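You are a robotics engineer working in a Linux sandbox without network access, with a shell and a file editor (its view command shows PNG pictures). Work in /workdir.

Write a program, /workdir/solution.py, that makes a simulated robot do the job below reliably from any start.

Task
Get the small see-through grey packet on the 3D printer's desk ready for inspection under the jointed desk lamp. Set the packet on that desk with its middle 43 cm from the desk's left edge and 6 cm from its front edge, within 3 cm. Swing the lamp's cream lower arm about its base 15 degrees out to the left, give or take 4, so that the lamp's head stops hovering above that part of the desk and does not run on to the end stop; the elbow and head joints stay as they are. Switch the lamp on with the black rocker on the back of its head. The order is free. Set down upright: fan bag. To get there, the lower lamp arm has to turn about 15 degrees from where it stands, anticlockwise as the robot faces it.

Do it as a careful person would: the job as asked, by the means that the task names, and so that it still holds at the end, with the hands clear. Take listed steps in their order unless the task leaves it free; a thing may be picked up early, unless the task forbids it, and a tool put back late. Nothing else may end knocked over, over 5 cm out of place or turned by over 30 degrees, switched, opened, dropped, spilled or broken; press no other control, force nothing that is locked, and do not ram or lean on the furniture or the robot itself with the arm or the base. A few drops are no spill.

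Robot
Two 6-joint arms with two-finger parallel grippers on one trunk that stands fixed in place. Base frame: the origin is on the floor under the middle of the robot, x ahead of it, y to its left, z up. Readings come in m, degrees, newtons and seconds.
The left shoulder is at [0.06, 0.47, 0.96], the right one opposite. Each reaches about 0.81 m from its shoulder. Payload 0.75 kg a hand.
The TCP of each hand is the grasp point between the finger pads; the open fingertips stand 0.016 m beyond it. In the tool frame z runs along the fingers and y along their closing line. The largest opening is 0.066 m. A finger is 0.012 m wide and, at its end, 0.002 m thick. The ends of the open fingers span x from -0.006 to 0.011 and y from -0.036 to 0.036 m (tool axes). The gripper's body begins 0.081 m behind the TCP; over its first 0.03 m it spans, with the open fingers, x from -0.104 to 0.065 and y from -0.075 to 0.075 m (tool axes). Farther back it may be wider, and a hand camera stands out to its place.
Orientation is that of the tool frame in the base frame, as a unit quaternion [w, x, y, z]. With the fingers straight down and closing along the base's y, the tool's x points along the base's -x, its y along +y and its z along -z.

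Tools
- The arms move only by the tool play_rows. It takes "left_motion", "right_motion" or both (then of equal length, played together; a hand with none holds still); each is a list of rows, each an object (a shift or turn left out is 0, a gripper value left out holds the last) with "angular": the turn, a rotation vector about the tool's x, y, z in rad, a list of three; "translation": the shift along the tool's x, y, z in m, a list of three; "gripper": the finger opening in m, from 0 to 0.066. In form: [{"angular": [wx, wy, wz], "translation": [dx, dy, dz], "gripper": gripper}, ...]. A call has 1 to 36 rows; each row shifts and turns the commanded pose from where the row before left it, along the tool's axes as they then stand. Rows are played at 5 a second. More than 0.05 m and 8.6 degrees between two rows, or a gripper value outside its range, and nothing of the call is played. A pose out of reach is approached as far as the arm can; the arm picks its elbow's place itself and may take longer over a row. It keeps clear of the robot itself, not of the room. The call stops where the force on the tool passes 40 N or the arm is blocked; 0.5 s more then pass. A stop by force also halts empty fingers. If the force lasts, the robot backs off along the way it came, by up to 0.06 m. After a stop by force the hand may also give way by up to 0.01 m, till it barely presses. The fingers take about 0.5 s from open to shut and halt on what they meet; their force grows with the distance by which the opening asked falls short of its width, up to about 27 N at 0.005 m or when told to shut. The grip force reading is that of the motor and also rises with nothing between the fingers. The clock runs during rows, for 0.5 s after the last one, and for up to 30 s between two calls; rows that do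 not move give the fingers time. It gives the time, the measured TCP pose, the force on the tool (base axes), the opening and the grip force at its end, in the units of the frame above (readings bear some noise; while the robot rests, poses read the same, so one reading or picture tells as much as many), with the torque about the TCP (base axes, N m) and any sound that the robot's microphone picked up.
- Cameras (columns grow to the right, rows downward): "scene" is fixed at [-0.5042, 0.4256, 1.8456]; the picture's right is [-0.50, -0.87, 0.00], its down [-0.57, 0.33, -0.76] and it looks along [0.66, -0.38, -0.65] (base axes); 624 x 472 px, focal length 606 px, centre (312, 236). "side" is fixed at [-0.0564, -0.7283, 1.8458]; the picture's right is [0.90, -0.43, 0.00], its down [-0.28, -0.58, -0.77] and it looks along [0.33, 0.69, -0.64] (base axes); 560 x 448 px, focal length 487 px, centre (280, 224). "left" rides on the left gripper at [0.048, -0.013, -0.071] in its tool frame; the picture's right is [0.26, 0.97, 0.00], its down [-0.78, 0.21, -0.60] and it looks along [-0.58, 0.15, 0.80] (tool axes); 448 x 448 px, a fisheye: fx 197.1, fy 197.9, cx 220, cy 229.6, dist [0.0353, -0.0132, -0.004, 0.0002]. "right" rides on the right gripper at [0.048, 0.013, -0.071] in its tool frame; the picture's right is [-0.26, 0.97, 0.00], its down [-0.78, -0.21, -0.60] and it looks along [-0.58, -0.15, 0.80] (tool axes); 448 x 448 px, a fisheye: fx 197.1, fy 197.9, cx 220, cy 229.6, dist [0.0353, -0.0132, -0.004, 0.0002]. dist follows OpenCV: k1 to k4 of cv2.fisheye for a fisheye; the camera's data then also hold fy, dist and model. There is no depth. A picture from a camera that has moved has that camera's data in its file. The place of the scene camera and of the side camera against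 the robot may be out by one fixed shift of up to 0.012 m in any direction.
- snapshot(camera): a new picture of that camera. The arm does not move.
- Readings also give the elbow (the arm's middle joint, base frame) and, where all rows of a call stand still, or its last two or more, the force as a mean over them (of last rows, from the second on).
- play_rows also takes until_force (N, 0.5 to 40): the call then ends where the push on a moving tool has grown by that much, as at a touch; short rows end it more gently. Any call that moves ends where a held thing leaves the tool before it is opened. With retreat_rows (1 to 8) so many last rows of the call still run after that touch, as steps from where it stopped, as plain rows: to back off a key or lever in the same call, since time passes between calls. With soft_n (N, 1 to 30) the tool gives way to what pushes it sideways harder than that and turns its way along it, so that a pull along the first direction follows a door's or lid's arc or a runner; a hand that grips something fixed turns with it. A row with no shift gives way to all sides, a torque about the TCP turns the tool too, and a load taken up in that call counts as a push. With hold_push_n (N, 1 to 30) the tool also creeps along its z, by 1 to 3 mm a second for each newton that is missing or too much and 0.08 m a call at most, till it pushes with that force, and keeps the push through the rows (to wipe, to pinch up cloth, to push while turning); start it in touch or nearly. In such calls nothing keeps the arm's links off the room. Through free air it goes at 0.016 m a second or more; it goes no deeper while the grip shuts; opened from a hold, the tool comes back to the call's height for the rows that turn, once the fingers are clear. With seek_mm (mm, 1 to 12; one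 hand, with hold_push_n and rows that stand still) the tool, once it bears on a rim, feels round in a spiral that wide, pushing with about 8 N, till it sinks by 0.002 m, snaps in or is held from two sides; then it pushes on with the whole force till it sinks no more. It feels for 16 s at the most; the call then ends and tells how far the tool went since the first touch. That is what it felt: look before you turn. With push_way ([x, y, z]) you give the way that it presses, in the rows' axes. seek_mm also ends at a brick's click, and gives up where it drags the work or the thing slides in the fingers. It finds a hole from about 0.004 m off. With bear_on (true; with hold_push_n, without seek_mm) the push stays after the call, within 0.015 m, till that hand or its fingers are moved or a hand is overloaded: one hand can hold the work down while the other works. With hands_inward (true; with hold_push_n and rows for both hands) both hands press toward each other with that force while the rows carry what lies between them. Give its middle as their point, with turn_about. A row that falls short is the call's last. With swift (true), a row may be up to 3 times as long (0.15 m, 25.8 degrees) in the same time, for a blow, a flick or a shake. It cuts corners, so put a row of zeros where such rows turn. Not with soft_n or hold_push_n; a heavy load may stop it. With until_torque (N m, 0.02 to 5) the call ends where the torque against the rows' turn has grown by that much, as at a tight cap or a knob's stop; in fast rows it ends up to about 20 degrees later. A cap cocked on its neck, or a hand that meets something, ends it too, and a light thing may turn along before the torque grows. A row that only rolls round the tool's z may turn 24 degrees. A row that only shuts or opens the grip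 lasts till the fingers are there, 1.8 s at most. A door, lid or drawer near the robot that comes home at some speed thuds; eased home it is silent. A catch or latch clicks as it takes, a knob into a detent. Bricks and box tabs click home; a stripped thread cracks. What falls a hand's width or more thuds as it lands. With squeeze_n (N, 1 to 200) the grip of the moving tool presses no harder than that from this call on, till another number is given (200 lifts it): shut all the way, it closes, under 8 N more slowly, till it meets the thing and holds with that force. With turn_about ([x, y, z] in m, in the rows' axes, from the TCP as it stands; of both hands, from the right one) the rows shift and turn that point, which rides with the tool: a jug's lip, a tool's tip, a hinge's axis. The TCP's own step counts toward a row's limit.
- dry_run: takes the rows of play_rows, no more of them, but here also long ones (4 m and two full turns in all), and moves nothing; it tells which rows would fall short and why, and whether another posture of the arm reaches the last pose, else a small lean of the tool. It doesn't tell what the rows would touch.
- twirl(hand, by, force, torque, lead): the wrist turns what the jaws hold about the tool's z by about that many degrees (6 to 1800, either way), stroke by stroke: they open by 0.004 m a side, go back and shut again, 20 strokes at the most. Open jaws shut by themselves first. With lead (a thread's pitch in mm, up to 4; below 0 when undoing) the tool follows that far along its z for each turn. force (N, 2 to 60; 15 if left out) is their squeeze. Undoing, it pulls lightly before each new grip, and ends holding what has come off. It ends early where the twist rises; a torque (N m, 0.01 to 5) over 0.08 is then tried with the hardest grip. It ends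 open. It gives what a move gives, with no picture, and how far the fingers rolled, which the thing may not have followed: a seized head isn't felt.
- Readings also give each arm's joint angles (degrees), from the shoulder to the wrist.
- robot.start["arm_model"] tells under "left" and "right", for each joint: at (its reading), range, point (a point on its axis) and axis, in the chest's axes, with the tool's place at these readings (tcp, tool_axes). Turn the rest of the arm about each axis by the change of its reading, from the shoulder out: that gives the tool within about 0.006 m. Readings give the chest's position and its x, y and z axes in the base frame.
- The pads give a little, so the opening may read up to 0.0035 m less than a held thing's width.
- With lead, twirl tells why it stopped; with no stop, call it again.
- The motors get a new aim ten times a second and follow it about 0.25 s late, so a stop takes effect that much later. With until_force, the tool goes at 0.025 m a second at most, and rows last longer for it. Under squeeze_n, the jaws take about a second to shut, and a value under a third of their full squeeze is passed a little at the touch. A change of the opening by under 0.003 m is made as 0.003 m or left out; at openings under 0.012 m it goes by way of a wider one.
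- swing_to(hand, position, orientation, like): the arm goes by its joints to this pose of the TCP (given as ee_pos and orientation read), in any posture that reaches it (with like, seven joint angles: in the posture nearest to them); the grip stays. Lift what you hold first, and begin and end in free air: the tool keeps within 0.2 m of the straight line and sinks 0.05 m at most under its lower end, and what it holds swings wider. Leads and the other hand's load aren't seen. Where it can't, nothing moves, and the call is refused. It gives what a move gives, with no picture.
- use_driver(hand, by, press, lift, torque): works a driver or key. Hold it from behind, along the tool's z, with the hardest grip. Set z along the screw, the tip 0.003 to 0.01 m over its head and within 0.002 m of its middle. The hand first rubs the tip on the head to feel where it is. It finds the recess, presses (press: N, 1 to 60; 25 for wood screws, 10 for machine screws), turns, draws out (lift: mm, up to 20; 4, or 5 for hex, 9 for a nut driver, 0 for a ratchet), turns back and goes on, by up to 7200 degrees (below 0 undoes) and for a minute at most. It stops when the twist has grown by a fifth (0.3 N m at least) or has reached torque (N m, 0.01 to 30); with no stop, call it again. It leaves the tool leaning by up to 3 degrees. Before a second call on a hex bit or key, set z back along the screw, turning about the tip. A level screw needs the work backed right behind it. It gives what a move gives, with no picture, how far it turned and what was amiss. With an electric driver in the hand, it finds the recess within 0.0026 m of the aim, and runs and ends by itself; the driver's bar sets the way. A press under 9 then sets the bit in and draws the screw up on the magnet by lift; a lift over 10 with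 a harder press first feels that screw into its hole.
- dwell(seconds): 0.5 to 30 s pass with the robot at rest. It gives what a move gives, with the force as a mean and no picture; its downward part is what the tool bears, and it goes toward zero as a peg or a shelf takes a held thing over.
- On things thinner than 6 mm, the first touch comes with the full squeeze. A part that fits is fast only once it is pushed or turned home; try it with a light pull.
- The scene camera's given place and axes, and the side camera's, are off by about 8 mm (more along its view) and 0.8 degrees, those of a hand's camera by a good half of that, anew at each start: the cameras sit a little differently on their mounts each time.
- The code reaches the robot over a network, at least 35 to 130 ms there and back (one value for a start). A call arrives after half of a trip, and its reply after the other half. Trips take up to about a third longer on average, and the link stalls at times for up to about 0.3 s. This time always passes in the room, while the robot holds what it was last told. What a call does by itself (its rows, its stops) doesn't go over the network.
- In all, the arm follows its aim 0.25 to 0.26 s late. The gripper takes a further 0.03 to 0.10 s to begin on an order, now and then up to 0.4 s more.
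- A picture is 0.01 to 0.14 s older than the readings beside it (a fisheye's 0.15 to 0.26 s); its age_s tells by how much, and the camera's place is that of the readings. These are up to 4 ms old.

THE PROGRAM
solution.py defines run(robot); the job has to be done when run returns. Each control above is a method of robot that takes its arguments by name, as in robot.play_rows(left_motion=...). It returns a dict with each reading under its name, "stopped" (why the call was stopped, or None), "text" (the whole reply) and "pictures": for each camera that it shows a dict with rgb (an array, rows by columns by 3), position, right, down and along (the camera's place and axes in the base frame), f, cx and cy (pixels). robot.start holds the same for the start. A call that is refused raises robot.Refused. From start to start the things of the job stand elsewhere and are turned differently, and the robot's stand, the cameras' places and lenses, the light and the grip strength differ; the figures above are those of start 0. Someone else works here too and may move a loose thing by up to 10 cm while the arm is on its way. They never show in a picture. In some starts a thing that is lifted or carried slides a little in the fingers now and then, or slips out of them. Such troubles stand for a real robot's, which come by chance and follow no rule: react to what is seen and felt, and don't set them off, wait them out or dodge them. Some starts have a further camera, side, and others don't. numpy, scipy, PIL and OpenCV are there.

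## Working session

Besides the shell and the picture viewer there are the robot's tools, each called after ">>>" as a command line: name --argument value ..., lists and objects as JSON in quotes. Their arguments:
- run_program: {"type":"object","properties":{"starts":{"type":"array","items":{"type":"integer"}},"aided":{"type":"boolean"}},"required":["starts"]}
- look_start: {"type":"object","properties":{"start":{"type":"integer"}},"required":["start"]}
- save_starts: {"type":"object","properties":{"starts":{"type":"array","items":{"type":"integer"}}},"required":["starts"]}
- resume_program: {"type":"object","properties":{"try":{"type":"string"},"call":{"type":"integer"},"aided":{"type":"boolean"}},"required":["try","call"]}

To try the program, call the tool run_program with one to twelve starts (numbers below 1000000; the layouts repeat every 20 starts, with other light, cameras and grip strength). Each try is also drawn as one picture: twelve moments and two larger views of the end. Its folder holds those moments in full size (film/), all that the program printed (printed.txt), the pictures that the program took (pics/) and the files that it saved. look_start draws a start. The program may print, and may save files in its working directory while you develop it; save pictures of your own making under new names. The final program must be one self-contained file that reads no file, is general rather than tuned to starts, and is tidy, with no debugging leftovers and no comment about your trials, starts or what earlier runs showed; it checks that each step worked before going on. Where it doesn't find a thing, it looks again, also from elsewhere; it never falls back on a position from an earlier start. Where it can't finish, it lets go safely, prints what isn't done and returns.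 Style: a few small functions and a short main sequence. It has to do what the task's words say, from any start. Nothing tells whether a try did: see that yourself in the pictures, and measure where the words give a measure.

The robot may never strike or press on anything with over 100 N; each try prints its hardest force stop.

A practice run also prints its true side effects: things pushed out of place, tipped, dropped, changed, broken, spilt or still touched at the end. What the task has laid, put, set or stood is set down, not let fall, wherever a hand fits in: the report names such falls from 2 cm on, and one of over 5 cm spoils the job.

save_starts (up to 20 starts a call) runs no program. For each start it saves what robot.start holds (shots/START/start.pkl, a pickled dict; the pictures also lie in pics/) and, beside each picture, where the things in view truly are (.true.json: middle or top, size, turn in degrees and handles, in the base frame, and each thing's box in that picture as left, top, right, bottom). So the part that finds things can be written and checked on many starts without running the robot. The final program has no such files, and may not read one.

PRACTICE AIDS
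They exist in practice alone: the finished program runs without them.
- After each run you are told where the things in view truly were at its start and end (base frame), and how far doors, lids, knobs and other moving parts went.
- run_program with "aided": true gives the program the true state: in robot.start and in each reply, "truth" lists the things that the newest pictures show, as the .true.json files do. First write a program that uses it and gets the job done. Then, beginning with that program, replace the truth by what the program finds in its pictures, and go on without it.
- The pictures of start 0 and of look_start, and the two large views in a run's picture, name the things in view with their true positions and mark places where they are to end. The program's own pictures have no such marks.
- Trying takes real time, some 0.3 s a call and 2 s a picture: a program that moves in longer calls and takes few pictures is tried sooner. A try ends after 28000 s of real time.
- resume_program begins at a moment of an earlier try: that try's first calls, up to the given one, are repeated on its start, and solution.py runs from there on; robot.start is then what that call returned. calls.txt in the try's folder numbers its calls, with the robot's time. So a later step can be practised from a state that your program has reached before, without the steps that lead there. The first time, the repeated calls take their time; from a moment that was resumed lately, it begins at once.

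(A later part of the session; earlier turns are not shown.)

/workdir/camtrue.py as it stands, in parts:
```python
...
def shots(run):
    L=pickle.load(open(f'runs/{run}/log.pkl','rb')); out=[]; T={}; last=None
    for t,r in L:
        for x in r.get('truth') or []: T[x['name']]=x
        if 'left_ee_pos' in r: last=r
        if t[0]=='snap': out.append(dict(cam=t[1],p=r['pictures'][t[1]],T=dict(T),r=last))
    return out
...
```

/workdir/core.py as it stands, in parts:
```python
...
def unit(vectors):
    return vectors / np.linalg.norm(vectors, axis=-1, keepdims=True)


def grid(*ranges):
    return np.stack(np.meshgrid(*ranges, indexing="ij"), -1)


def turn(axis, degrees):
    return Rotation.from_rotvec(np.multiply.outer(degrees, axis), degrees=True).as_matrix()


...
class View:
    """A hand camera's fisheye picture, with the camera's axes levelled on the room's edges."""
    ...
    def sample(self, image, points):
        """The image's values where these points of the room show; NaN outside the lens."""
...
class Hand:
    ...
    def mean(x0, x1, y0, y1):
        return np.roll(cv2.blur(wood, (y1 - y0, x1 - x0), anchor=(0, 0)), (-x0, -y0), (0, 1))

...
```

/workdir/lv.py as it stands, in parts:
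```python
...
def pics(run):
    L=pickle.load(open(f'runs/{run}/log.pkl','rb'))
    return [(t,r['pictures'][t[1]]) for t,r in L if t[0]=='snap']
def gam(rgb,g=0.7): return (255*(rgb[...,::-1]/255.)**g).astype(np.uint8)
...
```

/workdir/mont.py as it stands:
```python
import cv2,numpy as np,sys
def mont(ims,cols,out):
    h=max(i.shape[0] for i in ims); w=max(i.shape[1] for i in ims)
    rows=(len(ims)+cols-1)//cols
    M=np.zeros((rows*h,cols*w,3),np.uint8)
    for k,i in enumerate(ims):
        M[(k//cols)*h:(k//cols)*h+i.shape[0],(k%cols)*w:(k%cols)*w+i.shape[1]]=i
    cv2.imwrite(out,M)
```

```bash
cd /workdir; cat dev.py; cat camtrue.py; cat lv.py; cat p2.py; ls runs; cat runs/005_start10/printed.txt | cut -c1-220 | tail -80
```

```text
# ---- development wrapper ----
import pickle as _pk, traceback as _tb
np.set_printoptions(precision=4, suppress=True, linewidth=200)
_LOG = []; _TR = {}; _N = [0]
def note(*a):
    print('   #', *[np.round(x, 4) if not isinstance(x, str) else x for x in a])
def _tell(r):
    out = []
    for t in r.get('truth') or []:
        if t['name'] in ('fan bag', 'lower lamp arm', 'upper lamp arm', 'desk lamp head', 'desk lamp switch'):
            v = {k: t[k] for k in (('centre', 'tilt', 'yaw') if t['name'] == 'fan bag' else ('pivot', 'now') if t['name'] in ('lower lamp arm', 'desk lamp switch') else ('now',))}
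            if _TR.get(t['name']) != v: _TR[t['name']] = v; out.append(f"{t['name']} {list(v.values())}")
    if out: print('      TRUTH', '; '.join(out))
class _Rec:
    def __init__(s, robot): s.r = robot; s.start = robot.start; s.Refused = robot.Refused; _LOG.append((('start', '', ''), robot.start)); _tell(robot.start)
    def play_rows(s, **k):
        r = s.r.play_rows(**k); _N[0] += 1; _LOG.append((('move', '', str(_N[0])), r)); return r
    def snapshot(s, camera):
        r = s.r.snapshot(camera=camera); _N[0] += 1; _LOG.append((('snap', camera, str(_N[0])), r))
        print(f'{_N[0]:3d} snap', camera, sum(1 for t, _ in _LOG if t[0] == 'snap') - 1); _tell(r); return r
    def __getattr__(s, n): return getattr(s.r, n)
_move, _grip, _look = Hand.move, Hand.grip, Hand.look
def _extra(h): return [l for l in h.reply['text'].split('\n') if l and not l.startswith(('left', 'right', 'chest', 'time'))]
def _mv(h, position, axes, *a, **k):
    try: _move(h, position, axes, *a, **k)
    finally: _pr(h, position, axes)
def _pr(h, position, axes):
    p, A = h.pose(); ok = None
    print(f'{_N[0]:3d} {h.side[0]} to', np.round(position, 3), 'err', ((p - position) * 1000).round(1), 'rot %.1f' % np.degrees(Rotation.from_matrix(A @ axes.T).magnitude()),
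          'q', np.round(h.reply[h.side + '_joint angles']).astype(int)[[0, 1, 3, 4, 5, 6]], 'F', np.round(h.read('contact_force')), 'w', h.read('gripper_width'), 't', h.reply['time'], h.reply['stopped'] or '', _extra(h) or '')
    _tell(h.reply); return ok
def _gr(h, *a, **k):
    w = _grip(h, *a, **k); print(f'{_N[0]:3d} {h.side[0]} grip', a, w, h.read('finger_force'), h.pose()[0], h.reply['stopped'] or '', _extra(h) or ''); _tell(h.reply); return w
def _lk(h):
    v = _look(h); print('      skew', Rotation.from_matrix(v.skew).as_rotvec(degrees=True).round(1), 'tcp', h.pose()[0]); return v
Hand.move, Hand.grip, Hand.look = _mv, _gr, _lk
_run = run
def run(robot):
    try: _run(_Rec(robot))
    except Exception: print(_tb.format_exc())
    finally: _pk.dump(_LOG, open('log.pkl', 'wb'))
import sys, pickle, numpy as np, cv2, core
from core import *
from mont import mont
from lv import gam
core.note=lambda *a:None
np.set_printoptions(precision=1,suppress=True,linewidth=170)
def shots(run):
    L=pickle.load(open(f'runs/{run}/log.pkl','rb')); out=[]; T={}; last=None
    for t,r in L:
        for x in r.get('truth') or []: T[x['name']]=x
        if 'left_ee_pos' in r: last=r
        if t[0]=='snap': out.append(dict(cam=t[1],p=r['pictures'][t[1]],T=dict(T),r=last))
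    return out
def rect(v,pts): return np.nan_to_num(np.stack([v.sample(np.ascontiguousarray(v.rgb[...,k]),pts) for k in range(3)],-1)).clip(0,255).astype(np.uint8)
def top(v,sh,res=0.0006):
    g=grid(np.arange(0.42,0.22,-res),np.arange(0.42,0.16,-res),[0.75])[:,:,0]+sh
    im=gam(rect(v,g)).copy()
    def px(x,y): return int((0.42-y)/res),int((0.42-x)/res)
    cv2.line(im,px(0.25,0.42),px(0.25,0.1),(0,255,0)); cv2.circle(im,px(0.373,0.218),3,(0,255,0)); cv2.line(im,px(0.38,0.42),px(0.38,0.36),(0,255,0))
    return im,px
if __name__=='__main__':
    ims=[]
    for run,idx in (('004_start0',(0,1,3,4)),('004_start0',(7,9,10,31)),('004_start2',(0,1,3,4))):
        S=shots(run)
        for i in idx:
            s=S[i]; v=View(s['p']); sh=np.array(s['T']['lower lamp arm']['pivot'])-[0.297,-0.128,0.802]
            im,px=top(v,sh); c=np.array(s['T']['fan bag']['centre'])-sh; cv2.circle(im,px(*c[:2]),int(0.022/0.0006),(255,255,0)); cv2.drawMarker(im,px(*(v.position-sh)[:2]),(0,0,255))
            cv2.putText(im,str((v.position-sh).round(3).tolist()),(0,15),0,0.5,(0,255,0)); ims.append(im)
    mont(ims,4,'view/a.png')
import pickle,sys,cv2,numpy as np
from mont import mont
def pics(run):
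    L=pickle.load(open(f'runs/{run}/log.pkl','rb'))
    return [(t,r['pictures'][t[1]]) for t,r in L if t[0]=='snap']
def gam(rgb,g=0.7): return (255*(rgb[...,::-1]/255.)**g).astype(np.uint8)
if __name__=='__main__':
    P=pics(sys.argv[1]); idx=eval(sys.argv[2]); k=float(sys.argv[3]); cols=int(sys.argv[4])
    ims=[]
    for i in idx:
        im=cv2.resize(gam(P[i][1]['rgb']),None,fx=k,fy=k,interpolation=cv2.INTER_CUBIC); cv2.putText(im,f'{i} {P[i][0][2]}',(5,20),0,0.6,(0,255,0),2); ims.append(im)
    mont(ims,cols,sys.argv[5] if len(sys.argv)>5 else 'view/a.png')
from plan import *
print(np.array(M['left']['range'])[[0,1,3,4,5,6]].tolist())
def rx(a): return Rot.from_euler('x',a,degrees=True).as_matrix()
def path(h,seq,n=6):
    q=M[h]['at']; p0,R0,_,_=fk(M[h],q)
    for p,R,tag in seq:
        w=Rot.from_matrix(R0.T@R).as_rotvec(); worst=0; Q=[]
        for k in range(1,n+1):
            q,e=ik(M[h],p0+(np.array(p)-p0)*k/n,R0@Rot.from_rotvec(w*k/n).as_matrix(),q); worst=max(worst,e); Q.append(q)
        _,_,pts,_=fk(M[h],q); Q=np.array(Q)
        print(h,tag,np.array(p),'q',np.round(q[[0,1,3,4,5,6]]),'worst %.3f'%worst,'q5',Q[:,5].min().round(),Q[:,5].max().round(),'elbow',pts[3],'wrist',pts[5])
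        p0,R0=np.array(p),R
if __name__=='__main__':
  for sh in ([0,0,0],[0.05,0.05,0]):
    sh=np.array(sh); sw=np.array([0.196,0.211,1.193])+sh
    for tilt in (45,55):
        A=rx(-15)@aim(0,tilt); z=A[:,2]
        path('left',[(sh+(0.24,0.28,0.95),aim(10,20),'survey'),((0.15,0.38,1.1),aim(0,20),'park'),(sw-0.13*z,A,'look'),(sw-0.05*z,A,'near'),(sw-0.01*z,A,'press')])
    path('right',[(sh+(0.18,-0.35,1.05),aim(30,45),'v1'),(sh+(0.17,-0.15,1.05),aim(0,45),'v2'),(sh+(0.2,-0.255,1.04),rx(29)@aim(0,70),'pre'),(sh+(0.297,-0.24,1.0),rx(29)@aim(0,70),'at')])
002_start0
003_start0
004_start0
004_start2
005_start0
005_start10
005_start11
005_start17
   # stripe [ 0.295 -0.145  0.802] 0.0 0.8049 0.6981
   # lamp [ 0.2227 -0.1353  0.802 ] [ 0.6597 -0.1941  1.02  ] 15.0898
 32 r to [ 0.564 -0.212  1.059] err [-251.9   69.2   21.8] rot 17.3 q [ 74  -5 108 -56  64  95] F [ 1. -4. -2.] w 0.0661 t 46.3 stopped in row 11 (right hand): the force on the tool passed its limit at 40 N (the readings
Looking again: stopped in row 11 (right hand): the force on the tool passed its limit at 40 N (the readings are from after the stop); the commanded pose is now the measured one
 33 r grip (0.066,) 0.0661 0.1 [ 0.3124 -0.1426  1.0804]  ['stops so far: 1, the hardest at 40 N']
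      TRUTH upper lamp arm [-8.1]; desk lamp head [-0.1]
 34 r to [ 0.283 -0.146  1.102] err [ 0.3 -0.3 -8.8] rot 1.7 q [ 79  -7 107 -55  71  95] F [ 1. -0. -9.] w 0.0661 t 49.1  ['stops so far: 1, the hardest at 40 N']
 35 r to [ 0.216 -0.153  1.151] err [-3.1  0.9  3. ] rot 0.5 q [ 92 -10 100 -55  87  94] F [  2.   0. -10.] w 0.0661 t 51.2  ['stops so far: 1, the hardest at 40 N']
 36 r to [ 0.175 -0.315  1.12 ] err [ 0.4 -1.3  3.9] rot 2.0 q [ 98 -51 128 -43  87  66] F [2. 8. 8.] w 0.0661 t 53.4  ['stops so far: 1, the hardest at 40 N']
 37 snap right 9
      skew [ 2.6  1.6 -2.3] tcp [ 0.1751 -0.3163  1.1223]
   # stripe [ 0.295 -0.127  0.802] 29.0 1.1467 0.6187
 38 r to [ 0.165 -0.125  1.12 ] err [ 2.   0.6 -1.9] rot 0.9 q [ 96  -2  92 -46  94  90] F [  2. -15. -10.] w 0.0661 t 56.0  ['stops so far: 1, the hardest at 40 N']
 39 snap right 10
      skew [ 2.9  0.7 -2.4] tcp [ 0.1672 -0.1245  1.1194]
   # stripe [ 0.295 -0.143  0.802] 0.0 0.7433 0.7169
   # lamp [ 0.2376 -0.1347  0.802 ] [ 0.6713 -0.1973  1.02  ] 16.0157
 40 r to [ 0.576 -0.215  1.057] err [-267.1   68.5   25.9] rot 18.3 q [ 74  -6 108 -55  64  94] F [-2. -8. -6.] w 0.0661 t 58.9 stopped in row 11 (right hand): the force on the tool passed its limit at 40 N (the readings
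Looking again: stopped in row 11 (right hand): the force on the tool passed its limit at 40 N (the readings are from after the stop); the commanded pose is now the measured one
 41 r grip (0.066,) 0.0661 0.0 [ 0.3088 -0.1466  1.0835]  ['stops so far: 2, the hardest at 40 N']
 42 r to [ 0.28  -0.15   1.105] err [ 1.9  0.7 -6.6] rot 0.9 q [ 78  -8 107 -54  70  94] F [  2.  -1. -10.] w 0.0661 t 61.6  ['stops so far: 2, the hardest at 40 N']
 43 r to [ 0.213 -0.158  1.155] err [-2.7  0.8  0.2] rot 0.7 q [ 92 -12 100 -54  87  94] F [ 2. -0. -9.] w 0.0661 t 63.8  ['stops so far: 2, the hardest at 40 N']
 44 r to [ 0.175 -0.315  1.12 ] err [-0.6 -0.3  8.2] rot 2.1 q [ 98 -51 127 -43  88  66] F [-4.  5.  8.] w 0.0661 t 65.9  ['stops so far: 2, the hardest at 40 N']
 45 snap right 11
      skew [ 2.7  1.5 -2.4] tcp [ 0.1742 -0.3153  1.127 ]
   # stripe [ 0.295 -0.123  0.802] 29.0 1.1413 0.7386
 46 r to [ 0.165 -0.125  1.12 ] err [ 0.2 -4.2 -4.3] rot 0.7 q [ 96  -2  94 -46  94  91] F [  2. -14.  -9.] w 0.0661 t 68.6  ['stops so far: 2, the hardest at 40 N']
 47 snap right 12
      skew [ 2.7  0.6 -2.5] tcp [ 0.1654 -0.1295  1.1171]
   # stripe [ 0.295 -0.141  0.802] 27.5 0.737 0.7272
   # lamp [ 0.2778 -0.1254  0.802 ] [ 0.2849 -0.2452  1.02  ] 28.8065
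 48 r to [ 0.189 -0.26   1.033] err [ 1.3  4.2 -0.3] rot 0.7 q [107 -22 146 -72  86 151] F [-1. 14. -2.] w 0.0661 t 71.5  ['stops so far: 2, the hardest at 40 N']
 49 snap right 13
      skew [ 3.4  0.6 -1.2] tcp [ 0.1912 -0.2546  1.0326]
 50 r to [ 0.236 -0.252  1.018] err [ 0.1 -0.7  2.6] rot 1.1 q [ 93 -22 148 -80  74 152] F [-4. -3.  4.] w 0.0661 t 73.2  ['stops so far: 2, the hardest at 40 N']
 51 snap right 14
      skew [ 3.5  1.  -1.7] tcp [ 0.2365 -0.2537  1.0201]
 52 r to [ 0.265 -0.247  1.009] err [0.4 0.9 1.3] rot 0.6 q [ 85 -18 148 -87  67 154] F [-3.  2.  7.] w 0.0661 t 74.7  ['stops so far: 2, the hardest at 40 N']
 53 snap right 15
      skew [ 3.5  1.  -1.6] tcp [ 0.2651 -0.2462  1.0104]
 54 r to [ 0.293 -0.242  1.   ] err [-1.4 -3.8 -4.5] rot 0.8 q [ 77 -15 148 -93  61 156] F [-5. -9.  0.] w 0.0661 t 76.2  ['stops so far: 2, the hardest at 40 N']
 55 snap right 16
      skew [ 3.6  0.7 -1.5] tcp [ 0.2914 -0.2459  0.9961]
 56 r grip (0, 15) 0.025 13.0 [ 0.2913 -0.2417  0.9975]  ['stops so far: 2, the hardest at 40 N']
      TRUTH lower lamp arm [[0.297, -0.128, 0.802], 8.1]
 57 r to [ 0.291 -0.222  1.008] err [ 0.5 -9.8 -5.9] rot 2.4 q [ 78 -12 143 -87  63 147] F [ -4. -19.  -3.] w 0.0259 t 81.7  ['stops so far: 2, the hardest at 40 N']
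      TRUTH lower lamp arm [[0.297, -0.128, 0.802], 5.5]; desk lamp switch [[0.197, 0.119, 1.255], -12.0]; desk lamp head [-0.2]
 58 r to [ 0.291 -0.2    1.017] err [ 0.5 -1.1 -1.4] rot 0.8 q [ 80  -8 136 -84  65 136] F [  0. -21.  -4.] w 0.0254 t 84.0  ['stops so far: 2, the hardest at 40 N']
      TRUTH lower lamp arm [[0.297, -0.128, 0.802], -3.0]; desk lamp switch [[0.197, 0.183, 1.213], -12.0]; upper lamp arm [-8.2]; desk lamp head [-0.3]
 59 r to [ 0.291 -0.179  1.023] err [ 0.6  1.3 -1.2] rot 0.4 q [ 81  -4 130 -82  68 129] F [ -1. -20.  -7.] w 0.025 t 86.0  ['stops so far: 2, the hardest at 40 N']
      TRUTH lower lamp arm [[0.297, -0.128, 0.802], -9.4]; desk lamp switch [[0.197, 0.227, 1.175], -12.0]; desk lamp head [-0.4]
 60 r to [ 0.291 -0.156  1.027] err [  1.3 -10.1  -3.9] rot 2.5 q [ 82   0 124 -78  72 122] F [ -4. -35.  -8.] w 0.0259 t 87.9  ['stops so far: 2, the hardest at 40 N']
      TRUTH lower lamp arm [[0.297, -0.128, 0.802], -12.0]; desk lamp switch [[0.197, 0.243, 1.158], -12.0]
 61 r to [ 0.291 -0.133  1.029] err [  1.7 -33.1  -6.2] rot 6.1 q [ 82   0 123 -77  72 121] F [-2.  6.  3.] w 0.0261 t 88.9 stopped in row 3 (right hand): the force on the tool passed its limit at 40 N (the readings are 
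      TRUTH desk lamp head [-0.5]
Looking again: stopped in row 3 (right hand): the force on the tool passed its limit at 40 N (the readings are from after the stop); the commanded pose is now the measured one
 62 r grip (0.066,) 0.0661 0.0 [ 0.2933 -0.1651  1.0229]  ['stops so far: 3, the hardest at 40 N']
      TRUTH upper lamp arm [-8.3]
 63 r to [ 0.26  -0.165  1.036] err [ 1.1 -0.5 -6. ] rot 0.9 q [ 88  -1 124 -74  77 120] F [ 2.  4. -6.] w 0.0661 t 91.8  ['stops so far: 3, the hardest at 40 N']
 64 r to [ 0.181 -0.165  1.065] err [-1.6 -2.   0.5] rot 0.7 q [103  -3 119 -67  92 118] F [  3.  -0. -10.] w 0.0661 t 93.9  ['stops so far: 3, the hardest at 40 N']
 65 r to [ 0.175 -0.315  1.12 ] err [-2.1 -1.  -1.3] rot 1.2 q [ 99 -51 128 -43  88  67] F [ -1.   2. -10.] w 0.0661 t 96.1  ['stops so far: 3, the hardest at 40 N']
 66 snap right 17
      skew [ 2.5  1.5 -2.2] tcp [ 0.1729 -0.3174  1.117 ]
   # stripe [ 0.295 -0.119  0.802] 8.5 0.9202 0.5541
 67 r to [ 0.165 -0.125  1.12 ] err [ 2.1 -2.4  2.5] rot 0.4 q [ 96  -2  92 -46  94  91] F [  2. -14.  -9.] w 0.0661 t 98.7  ['stops so far: 3, the hardest at 40 N']
 68 snap right 18
      skew [ 2.7  0.6 -2.5] tcp [ 0.1673 -0.1278  1.1238]
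   # stripe [ 0.295 -0.129  0.802] 8.0 1.0627 0.8616
   # lamp [ 0.2861 -0.1265  0.802 ] [ 0.2878 -0.1576  1.02  ] 8.1276
Traceback (most recent call last):
  File "solution.py", line 422, in run
    try: _run(_Rec(robot))
         ~~~~^^^^^^^^^^^^^
  File "solution.py", line 380, in run
    pivot, lean = swing_lamp(right, corner)
                  ~~~~~~~~~~^^^^^^^^^^^^^^^
  File "solution.py", line 345, in swing_lamp
    raise Failed(f"it stands {lean - wanted:.0f} degrees from its aim")
<run_path>.Failed: it stands 8 degrees from its aim
```

```bash
cd /workdir; grep -n "snap right\|stripe\|# lamp" runs/005_start17/printed.txt | cut -c1-200; grep -n "snap right\|stripe\|# lamp" runs/005_start10/printed.txt | head -8; python3 lv.py 005_start10 '[7,8,9,10,17,18]' 1.3 3 view/a.png; python3 lv.py 005_start17 '[7,8,9,10]' 1.3 3 view/b.png
```

```text
79: 41 snap right 11
81:   # stripe [ 0.305 -0.065  0.802] 28.0 1.1458 0.7421
83: 43 snap right 12
85:   # stripe [ 0.305 -0.097  0.802] 0.0 0.7733 0.6745
86:   # lamp [ 0.224  -0.0869  0.802 ] [ 0.5175 -0.1234  1.02  ] 9.4913
95: 49 snap right 13
97:   # stripe [ 0.305 -0.065  0.802] 29.5 1.1629 0.8384
99: 51 snap right 14
101:   # stripe [ 0.305 -0.099  0.802] 0.0 0.7399 0.6912
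102:   # lamp [ 0.201  -0.0868  0.802 ] [ 0.5783 -0.1312  1.02  ] 11.5136
110: 57 snap right 15
112:   # stripe [ 0.305 -0.061  0.802] 29.5 1.1617 0.7514
114: 59 snap right 16
116:   # stripe [ 0.305 -0.099  0.802] 0.0 0.7209 0.7068
117:   # lamp [ 0.195  -0.0862  0.802 ] [ 0.5521 -0.1277  1.02  ] 10.7826
125: 65 snap right 17
127:   # stripe [ 0.305 -0.065  0.802] 29.0 1.1654 0.8655
129: 67 snap right 18
131:   # stripe [ 0.305 -0.077  0.802] 33.5 0.6922 0.6913
132:   # lamp [ 0.2957 -0.0671  0.802 ] [ 0.2775 -0.1922  1.02  ] 29.8331
54: 29 snap right 7
56:   # stripe [ 0.295 -0.125  0.802] 29.0 1.1565 0.6361
58: 31 snap right 8
60:   # stripe [ 0.295 -0.145  0.802] 0.0 0.8049 0.6981
61:   # lamp [ 0.2227 -0.1353  0.802 ] [ 0.6597 -0.1941  1.02  ] 15.0898
69: 37 snap right 9
71:   # stripe [ 0.295 -0.127  0.802] 29.0 1.1467 0.6187
73: 39 snap right 10
```

View /workdir/view/a.png

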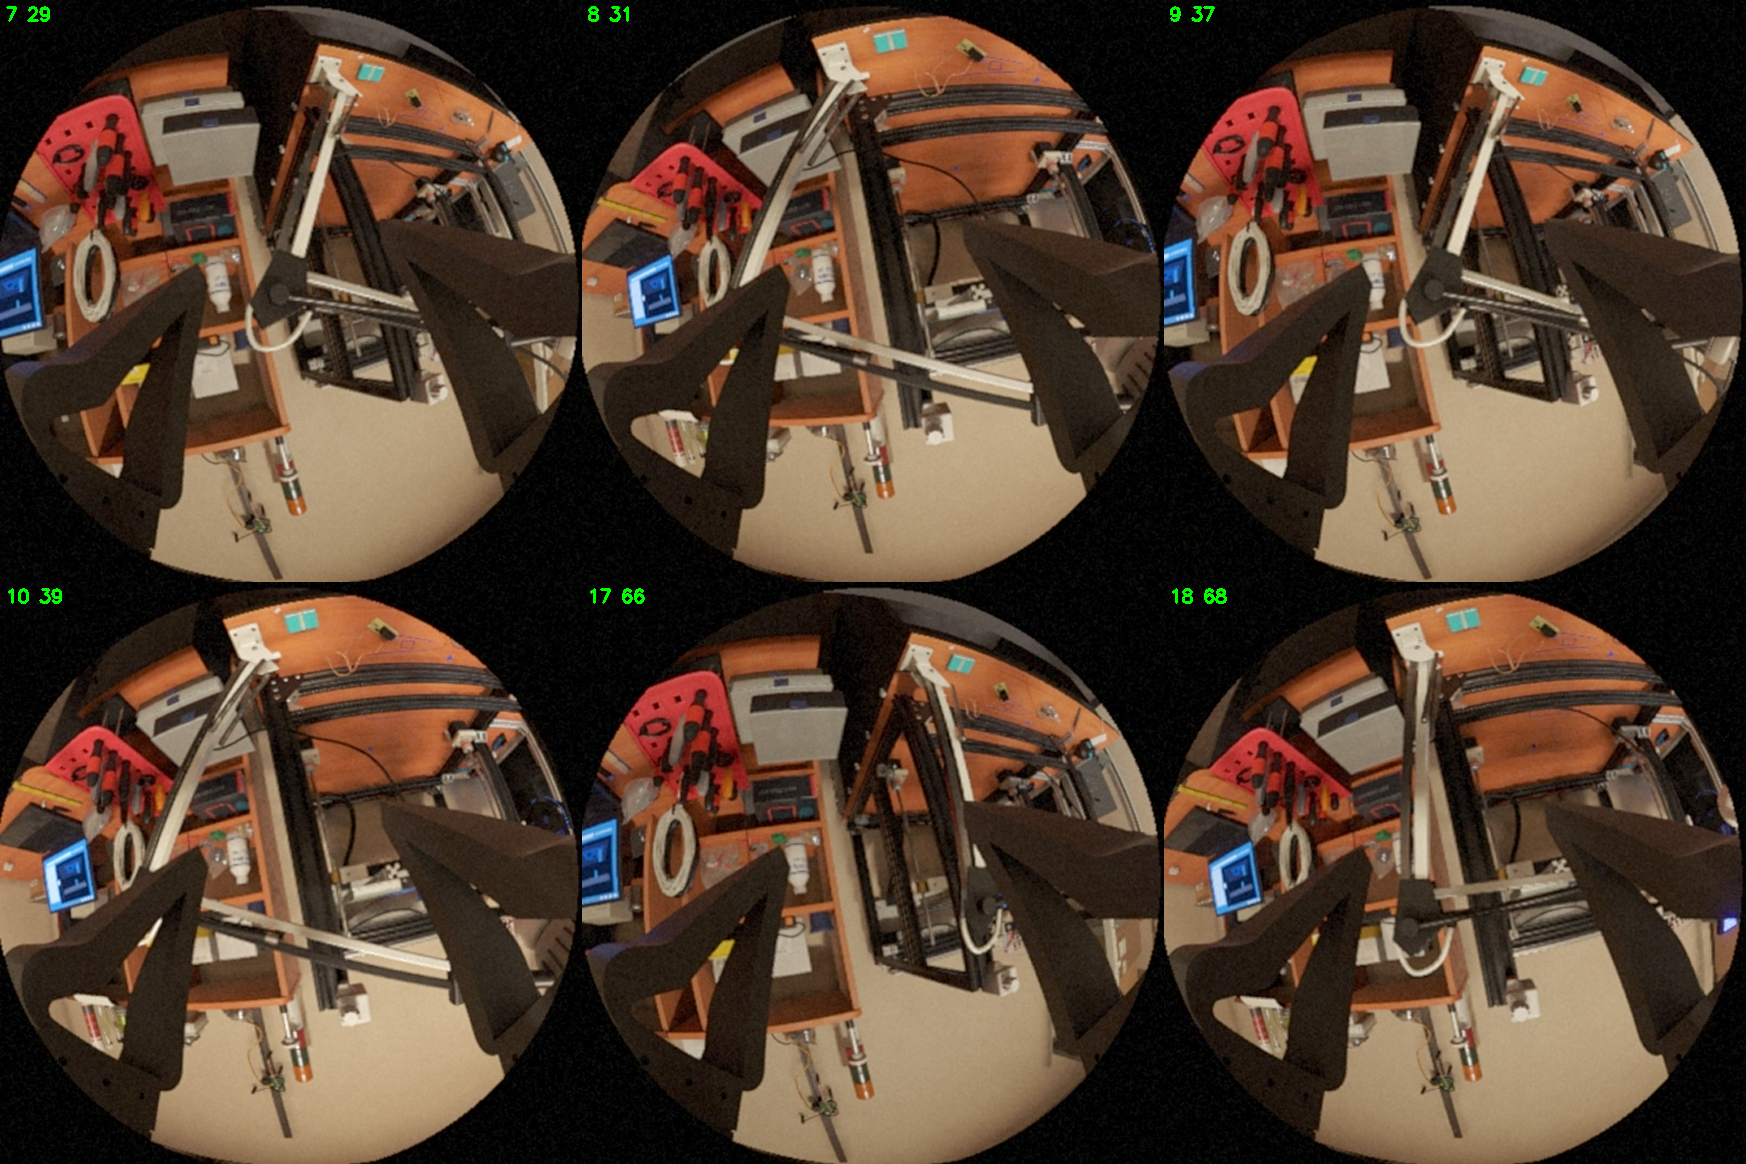

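```bash
cd /workdir; grep -n "snap right\|stripe\|# lamp" runs/005_start0/printed.txt | cut -c1-200;  grep -n "snap right\|stripe\|# lamp" runs/005_start11/printed.txt | cut -c1-200; python3 - <<'E'
from lv import *
ims=[]
for run in ('005_start0','005_start11'):
    P=[(i,p) for i,(t,p) in enumerate(pics(run)) if t[1]=='right']
    for i,p in P[2:4]+P[5:8]:
        im=gam(p['rgb']).copy(); cv2.putText(im,f'{run} {i}',(5,20),0,0.6,(0,255,0),2); ims.append(im)
mont(ims,4,'view/a.png')
E
```

```text
54: 29 snap right 7
56:   # stripe [ 0.299 -0.127  0.802] 29.0 1.16 0.6322
58: 31 snap right 8
60:   # stripe [ 0.299 -0.137  0.802] 27.5 0.698 0.6811
61:   # lamp [ 0.2894 -0.1285  0.802 ] [ 0.2965 -0.2482  1.02  ] 28.7793
63: 33 snap right 9
66: 35 snap right 10
69: 37 snap right 11
72: 39 snap right 12
92: 51 snap right 13
94:   # stripe [ 0.299 -0.123  0.802] 14.0 1.1195 0.7618
96: 53 snap right 14
98:   # stripe [ 0.299 -0.127  0.802] 14.5 1.044 0.6926
99:   # lamp [ 0.2955 -0.1254  0.802 ] [ 0.2937 -0.181   1.02  ] 14.304
55: 29 snap right 7
57:   # stripe [ 0.343 -0.077  0.802] 29.0 1.1288 0.6552
59: 31 snap right 8
61:   # stripe [ 0.343 -0.083  0.802] 27.5 0.7829 0.4862
62:   # lamp [ 0.3371 -0.0783  0.802 ] [ 0.3443 -0.1975  1.02  ] 28.6752
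64: 33 snap right 9
67: 35 snap right 10
70: 37 snap right 11
73: 39 snap right 12
94: 51 snap right 13
96:   # stripe [ 0.343 -0.071  0.802] 15.0 1.0301 0.696
98: 53 snap right 14
100:   # stripe [ 0.343 -0.071  0.802] 15.0 1.1323 0.5502
101:   # lamp [ 0.343 -0.071  0.802] [ 0.343  -0.1294  1.02  ] 15.0
```

View /workdir/view/a.png

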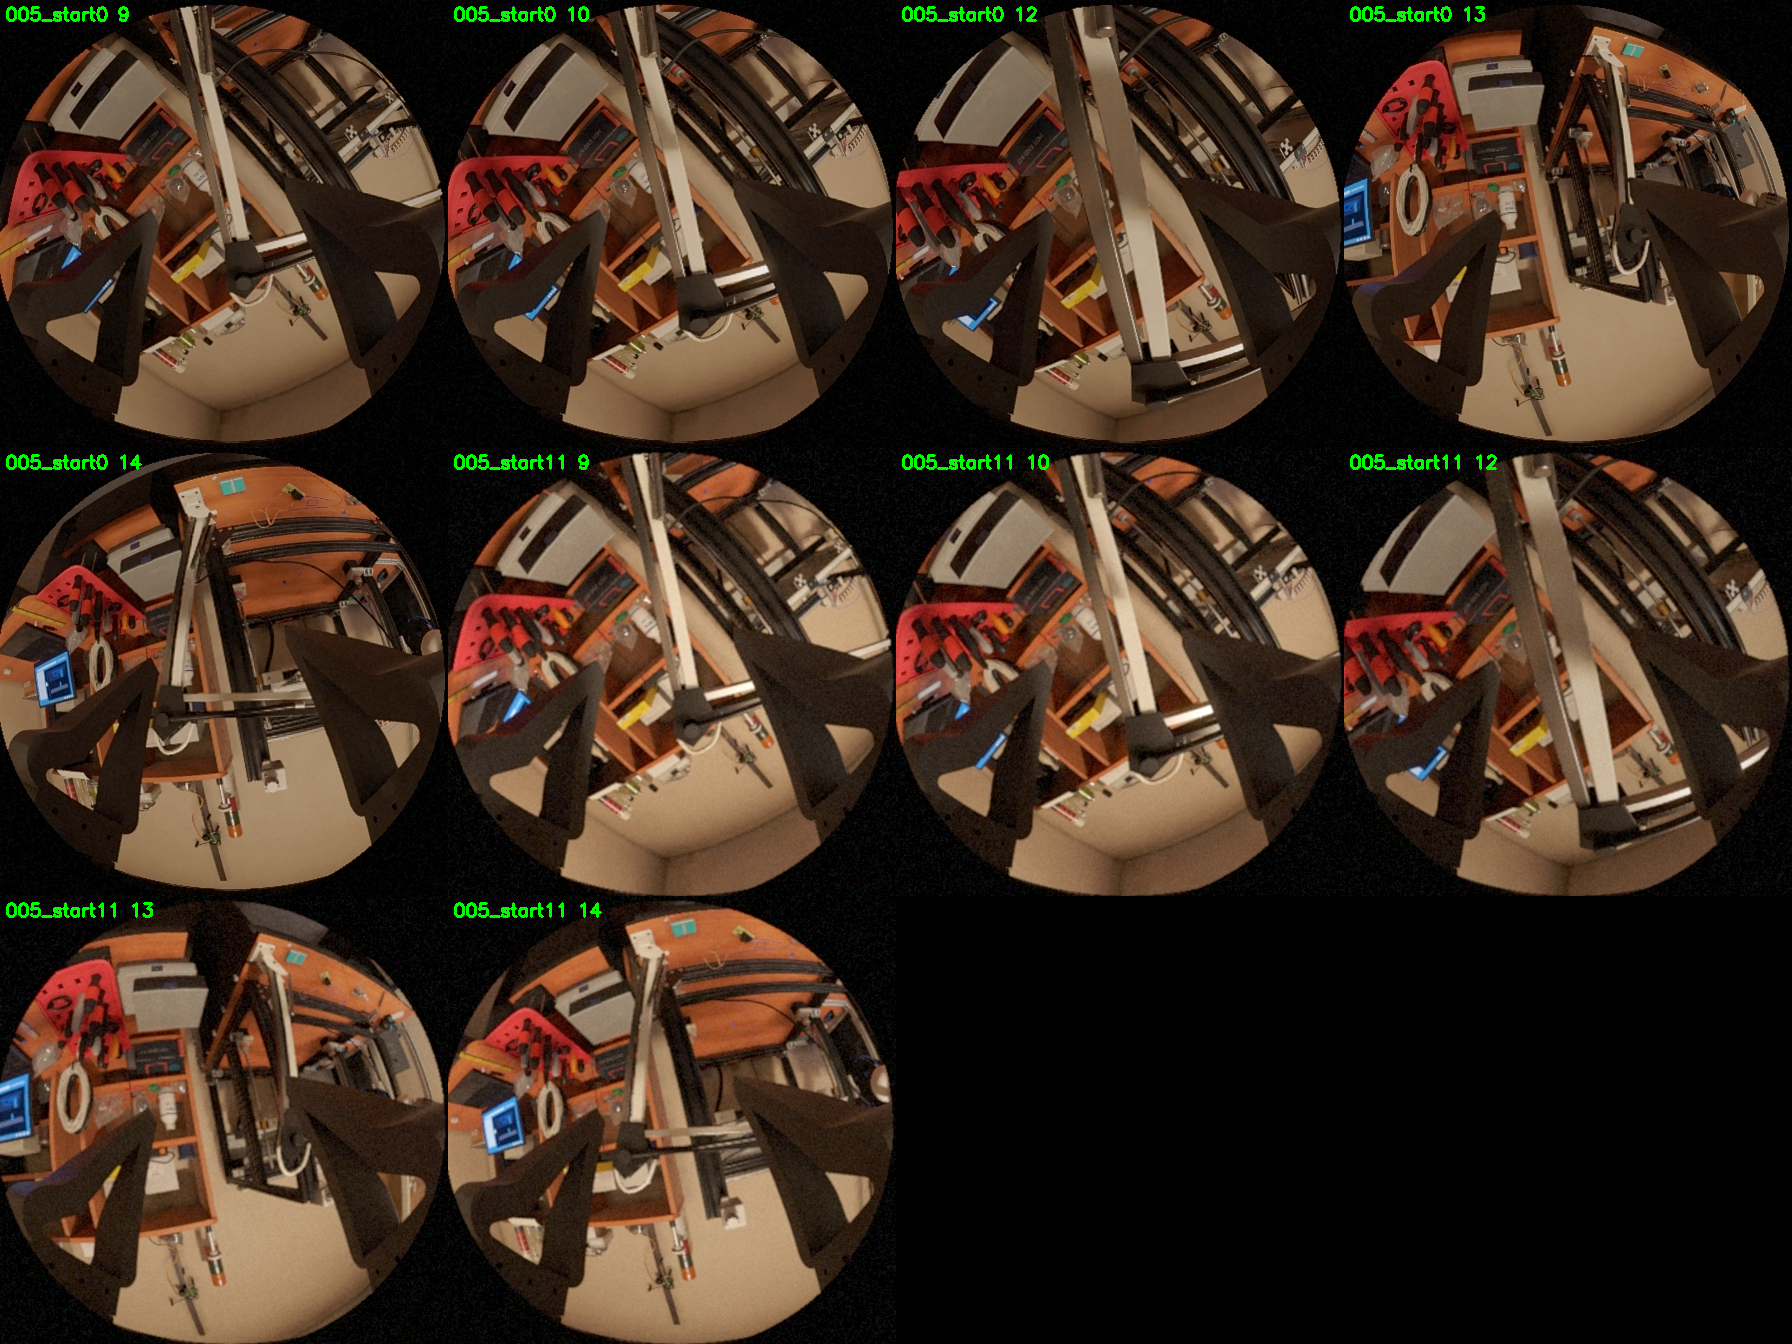

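```bash
cd /workdir; cat > t12.py <<'E'
from camtrue import *
import pickle,os,sys
def collect(runs):
    D=[]
    for run in runs:
        for i,s in enumerate(shots(run)):
            if s['cam']!='right' or 'lower lamp arm' not in s['T']: continue
            a=s['T']['lower lamp arm']; piv=np.array(a['pivot']); lean=a['now']+21
            v=View(s['p']); loc=(v.position-piv)@turn(X,lean)
            if loc[0]>-0.15: continue
            D.append((run,i,v,piv,lean,loc))
    return D
def scores(view,piv,mode):
    light = cv2.GaussianBlur(np.log(view.rgb.min(2) + 10), (0, 0), 0.7)
    ys=np.arange(-0.12, 0.12, 0.002); leans=np.arange(0, 45, 0.5)
    feet = piv + grid([0.0], ys, [0]).reshape(-1, 3)
    ups = turn(X, leans)[:,:,2]
    lines = feet[:, None, None] + ups[:,None] * np.linspace(0.05, 0.29, 17)[:, None]
    n=unit(np.cross(ups, (feet-view.position)[:,None]))[:,:,None]
    o,i=mode['o'],mode['i']
    right, right_in, left_in, left = (view.sample(light, lines + offset * n) for offset in (-o, -i, i, o))
    c=mode['c']
    if mode['k']=='sum': sc=np.minimum(right_in - right, c) + np.minimum(left_in - left, c); sc=sc/2/c
    else: sc=np.minimum(np.minimum(right_in - right, left_in - left),c).clip(0)/c
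    if mode['b']:
        top=np.percentile(light,99); sc=sc*np.clip(1+(np.minimum(right_in,left_in)-top+mode['b'])/0.5,0,1)
    return np.nan_to_num(sc).mean(2),ys,leans
if __name__=='__main__':
    D=collect(['005_start0','005_start10','005_start11','005_start17'])
    modes=[dict(o=0.0095,i=0.002,c=0.6,k='sum',b=0),dict(o=0.0095,i=0.002,c=0.5,k='min',b=0),dict(o=0.0095,i=0.002,c=0.5,k='min',b=0.3),dict(o=0.0095,i=0.002,c=0.6,k='sum',b=0.3)]
    for run,i,v,piv,lean,loc in D:
        out=f'{run[4:]:8s}{i:3d} lean {lean:4.1f} ar {np.degrees(np.arctan2(loc[1],-loc[0])):4.0f} |'
        for m in modes:
            sc,ys,ls=scores(v,piv,m); mid=ys[:,None]*np.cos(np.radians(lean))-0.17*np.radians(ls-lean)[None]
            near=(np.abs(mid)<0.016)&(np.abs(ls-lean)[None]<7)
            a=np.where(near,sc,-9); k=np.unravel_index(a.argmax(),a.shape)
            out+=f' {a.max():.2f} {np.where(near,-9,sc).max():.2f} dl {ls[k[1]]-lean:4.1f} dy {mid[k]*1000:3.0f} |'
        print(out)
E
python3 t12.py
```

```text
start0    7 lean 29.0 ar   -8 | 0.99 0.49 dl  0.0 dy   2 | 1.00 0.54 dl  0.5 dy   2 | 0.94 0.27 dl  0.5 dy   0 | 0.94 0.27 dl  0.5 dy   0 |
start0    8 lean 29.0 ar   38 | 0.91 0.55 dl  1.0 dy   2 | 0.88 0.71 dl  1.0 dy   2 | 0.51 0.31 dl -1.0 dy  -1 | 0.53 0.35 dl -1.0 dy  -1 |
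start0    9 lean 29.0 ar    3 | 0.90 0.46 dl -0.5 dy  -0 | 0.88 0.45 dl -0.5 dy  -0 | 0.81 0.27 dl  0.0 dy   0 | 0.80 0.27 dl  0.0 dy   0 |
start0   13 lean 14.2 ar  -33 | 0.89 0.37 dl -0.7 dy   8 | 0.88 0.47 dl -0.7 dy   8 | 0.88 0.27 dl  0.3 dy   5 | 0.88 0.27 dl  0.3 dy   5 |
start0   14 lean 14.2 ar   23 | 0.94 0.58 dl  0.8 dy   2 | 0.92 0.73 dl  0.8 dy   2 | 0.58 0.33 dl -0.7 dy  -2 | 0.60 0.33 dl -0.7 dy  -2 |
start10   7 lean 29.0 ar   -6 | 0.98 0.55 dl  0.0 dy   2 | 0.96 0.64 dl  0.0 dy   2 | 0.96 0.28 dl  0.0 dy   2 | 0.97 0.29 dl  0.0 dy   2 |
start10   8 lean 29.0 ar   38 | 0.80 0.68 dl  0.0 dy  -2 | 0.74 0.72 dl  0.0 dy  -2 | 0.52 0.26 dl  3.5 dy   2 | 0.53 0.30 dl  3.5 dy   2 |
start10   9 lean 29.0 ar   -6 | 0.97 0.58 dl -0.5 dy   1 | 0.94 0.59 dl -1.0 dy   3 | 0.93 0.30 dl -0.5 dy   1 | 0.94 0.29 dl -0.5 dy   1 |
start10  10 lean 29.0 ar   39 | 0.75 0.62 dl  0.5 dy  -3 | 0.67 0.69 dl  0.5 dy  -3 | 0.49 0.25 dl  2.5 dy   1 | 0.50 0.28 dl  2.5 dy   1 |
start10  11 lean 29.0 ar   -6 | 0.96 0.61 dl -1.0 dy   5 | 0.94 0.64 dl -1.0 dy   3 | 0.94 0.30 dl -0.5 dy   1 | 0.95 0.30 dl -0.5 dy   1 |
start10  12 lean 29.0 ar   38 | 0.79 0.61 dl  0.0 dy  -3 | 0.71 0.68 dl  0.0 dy  -2 | 0.49 0.25 dl  3.0 dy   2 | 0.51 0.30 dl  3.0 dy   2 |
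start10  13 lean 29.0 ar    4 | 0.94 0.44 dl -1.0 dy   5 | 0.91 0.53 dl -1.0 dy   5 | 0.85 0.28 dl -0.5 dy   5 | 0.84 0.28 dl -0.5 dy   5 |
start10  17 lean  9.0 ar  -37 | 0.74 0.71 dl  0.0 dy  16 | 0.76 0.71 dl -1.0 dy  11 | 0.76 0.58 dl  0.0 dy  12 | 0.76 0.58 dl  0.0 dy  12 |
start10  18 lean  9.0 ar   17 | 0.92 0.73 dl -0.5 dy   1 | 0.85 0.61 dl  0.0 dy   2 | 0.61 0.39 dl -1.5 dy   0 | 0.63 0.41 dl -1.5 dy   0 |
start11   7 lean 29.0 ar  -11 | 0.96 0.56 dl -1.5 dy   3 | 0.94 0.54 dl -1.5 dy   3 | 0.90 0.29 dl  0.5 dy   0 | 0.93 0.29 dl  0.5 dy   0 |
start11   8 lean 29.0 ar   35 | 0.84 0.43 dl  0.0 dy   2 | 0.77 0.46 dl  0.5 dy   2 | 0.51 0.27 dl -0.5 dy  -2 | 0.53 0.30 dl -0.5 dy  -2 |
start11   9 lean 29.0 ar    3 | 0.88 0.46 dl -0.5 dy   1 | 0.87 0.55 dl -0.5 dy   1 | 0.80 0.28 dl -0.5 dy   1 | 0.79 0.27 dl -0.5 dy   1 |
start11  13 lean 13.9 ar  -35 | 0.78 0.42 dl -2.4 dy   7 | 0.82 0.45 dl  0.6 dy   4 | 0.82 0.28 dl  0.6 dy   4 | 0.82 0.28 dl  0.6 dy   4 |
start11  14 lean 13.9 ar   19 | 0.94 0.56 dl  1.1 dy   3 | 0.91 0.44 dl  0.6 dy   2 | 0.59 0.26 dl -0.9 dy   1 | 0.61 0.29 dl -0.4 dy  -1 |
start17  11 lean 29.0 ar   -9 | 0.98 0.91 dl  0.0 dy  10 | 0.97 0.92 dl -0.5 dy  10 | 0.94 0.80 dl -0.5 dy  12 | 0.94 0.80 dl -0.5 dy  12 |
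start17  12 lean 29.0 ar   38 | 0.82 0.67 dl  0.0 dy  -3 | 0.75 0.70 dl  0.0 dy  -3 | 0.47 0.28 dl  3.0 dy  -0 | 0.49 0.29 dl -2.0 dy  -6 |
start17  13 lean 29.5 ar   -8 | 1.00 0.57 dl -0.5 dy  10 | 1.00 0.64 dl -0.5 dy  10 | 0.96 0.42 dl  0.0 dy   9 | 0.96 0.43 dl  0.0 dy   9 |
start17  14 lean 29.5 ar   40 | 0.79 0.64 dl  0.0 dy  -3 | 0.70 0.67 dl  0.0 dy  -3 | 0.44 0.32 dl -2.0 dy  -6 | 0.49 0.34 dl -2.0 dy  -6 |
start17  15 lean 29.5 ar   -7 | 1.00 0.61 dl -1.0 dy  12 | 1.00 0.64 dl -1.0 dy  12 | 0.94 0.56 dl -0.5 dy  10 | 0.93 0.56 dl -0.5 dy  10 |
start17  16 lean 29.5 ar   39 | 0.81 0.65 dl  0.0 dy  -3 | 0.73 0.67 dl  0.0 dy  -3 | 0.45 0.29 dl  0.5 dy  -5 | 0.48 0.32 dl  2.5 dy  -0 |
start17  17 lean 29.5 ar   -8 | 0.99 0.71 dl -1.0 dy  12 | 1.00 0.68 dl -0.5 dy  10 | 0.93 0.64 dl -1.0 dy  12 | 0.93 0.64 dl  0.0 dy  10 |
start17  18 lean 29.5 ar   40 | 0.80 0.66 dl  0.0 dy  -5 | 0.72 0.64 dl  0.0 dy  -5 | 0.45 0.29 dl -2.0 dy  -8 | 0.49 0.33 dl -2.0 dy  -8 |
```

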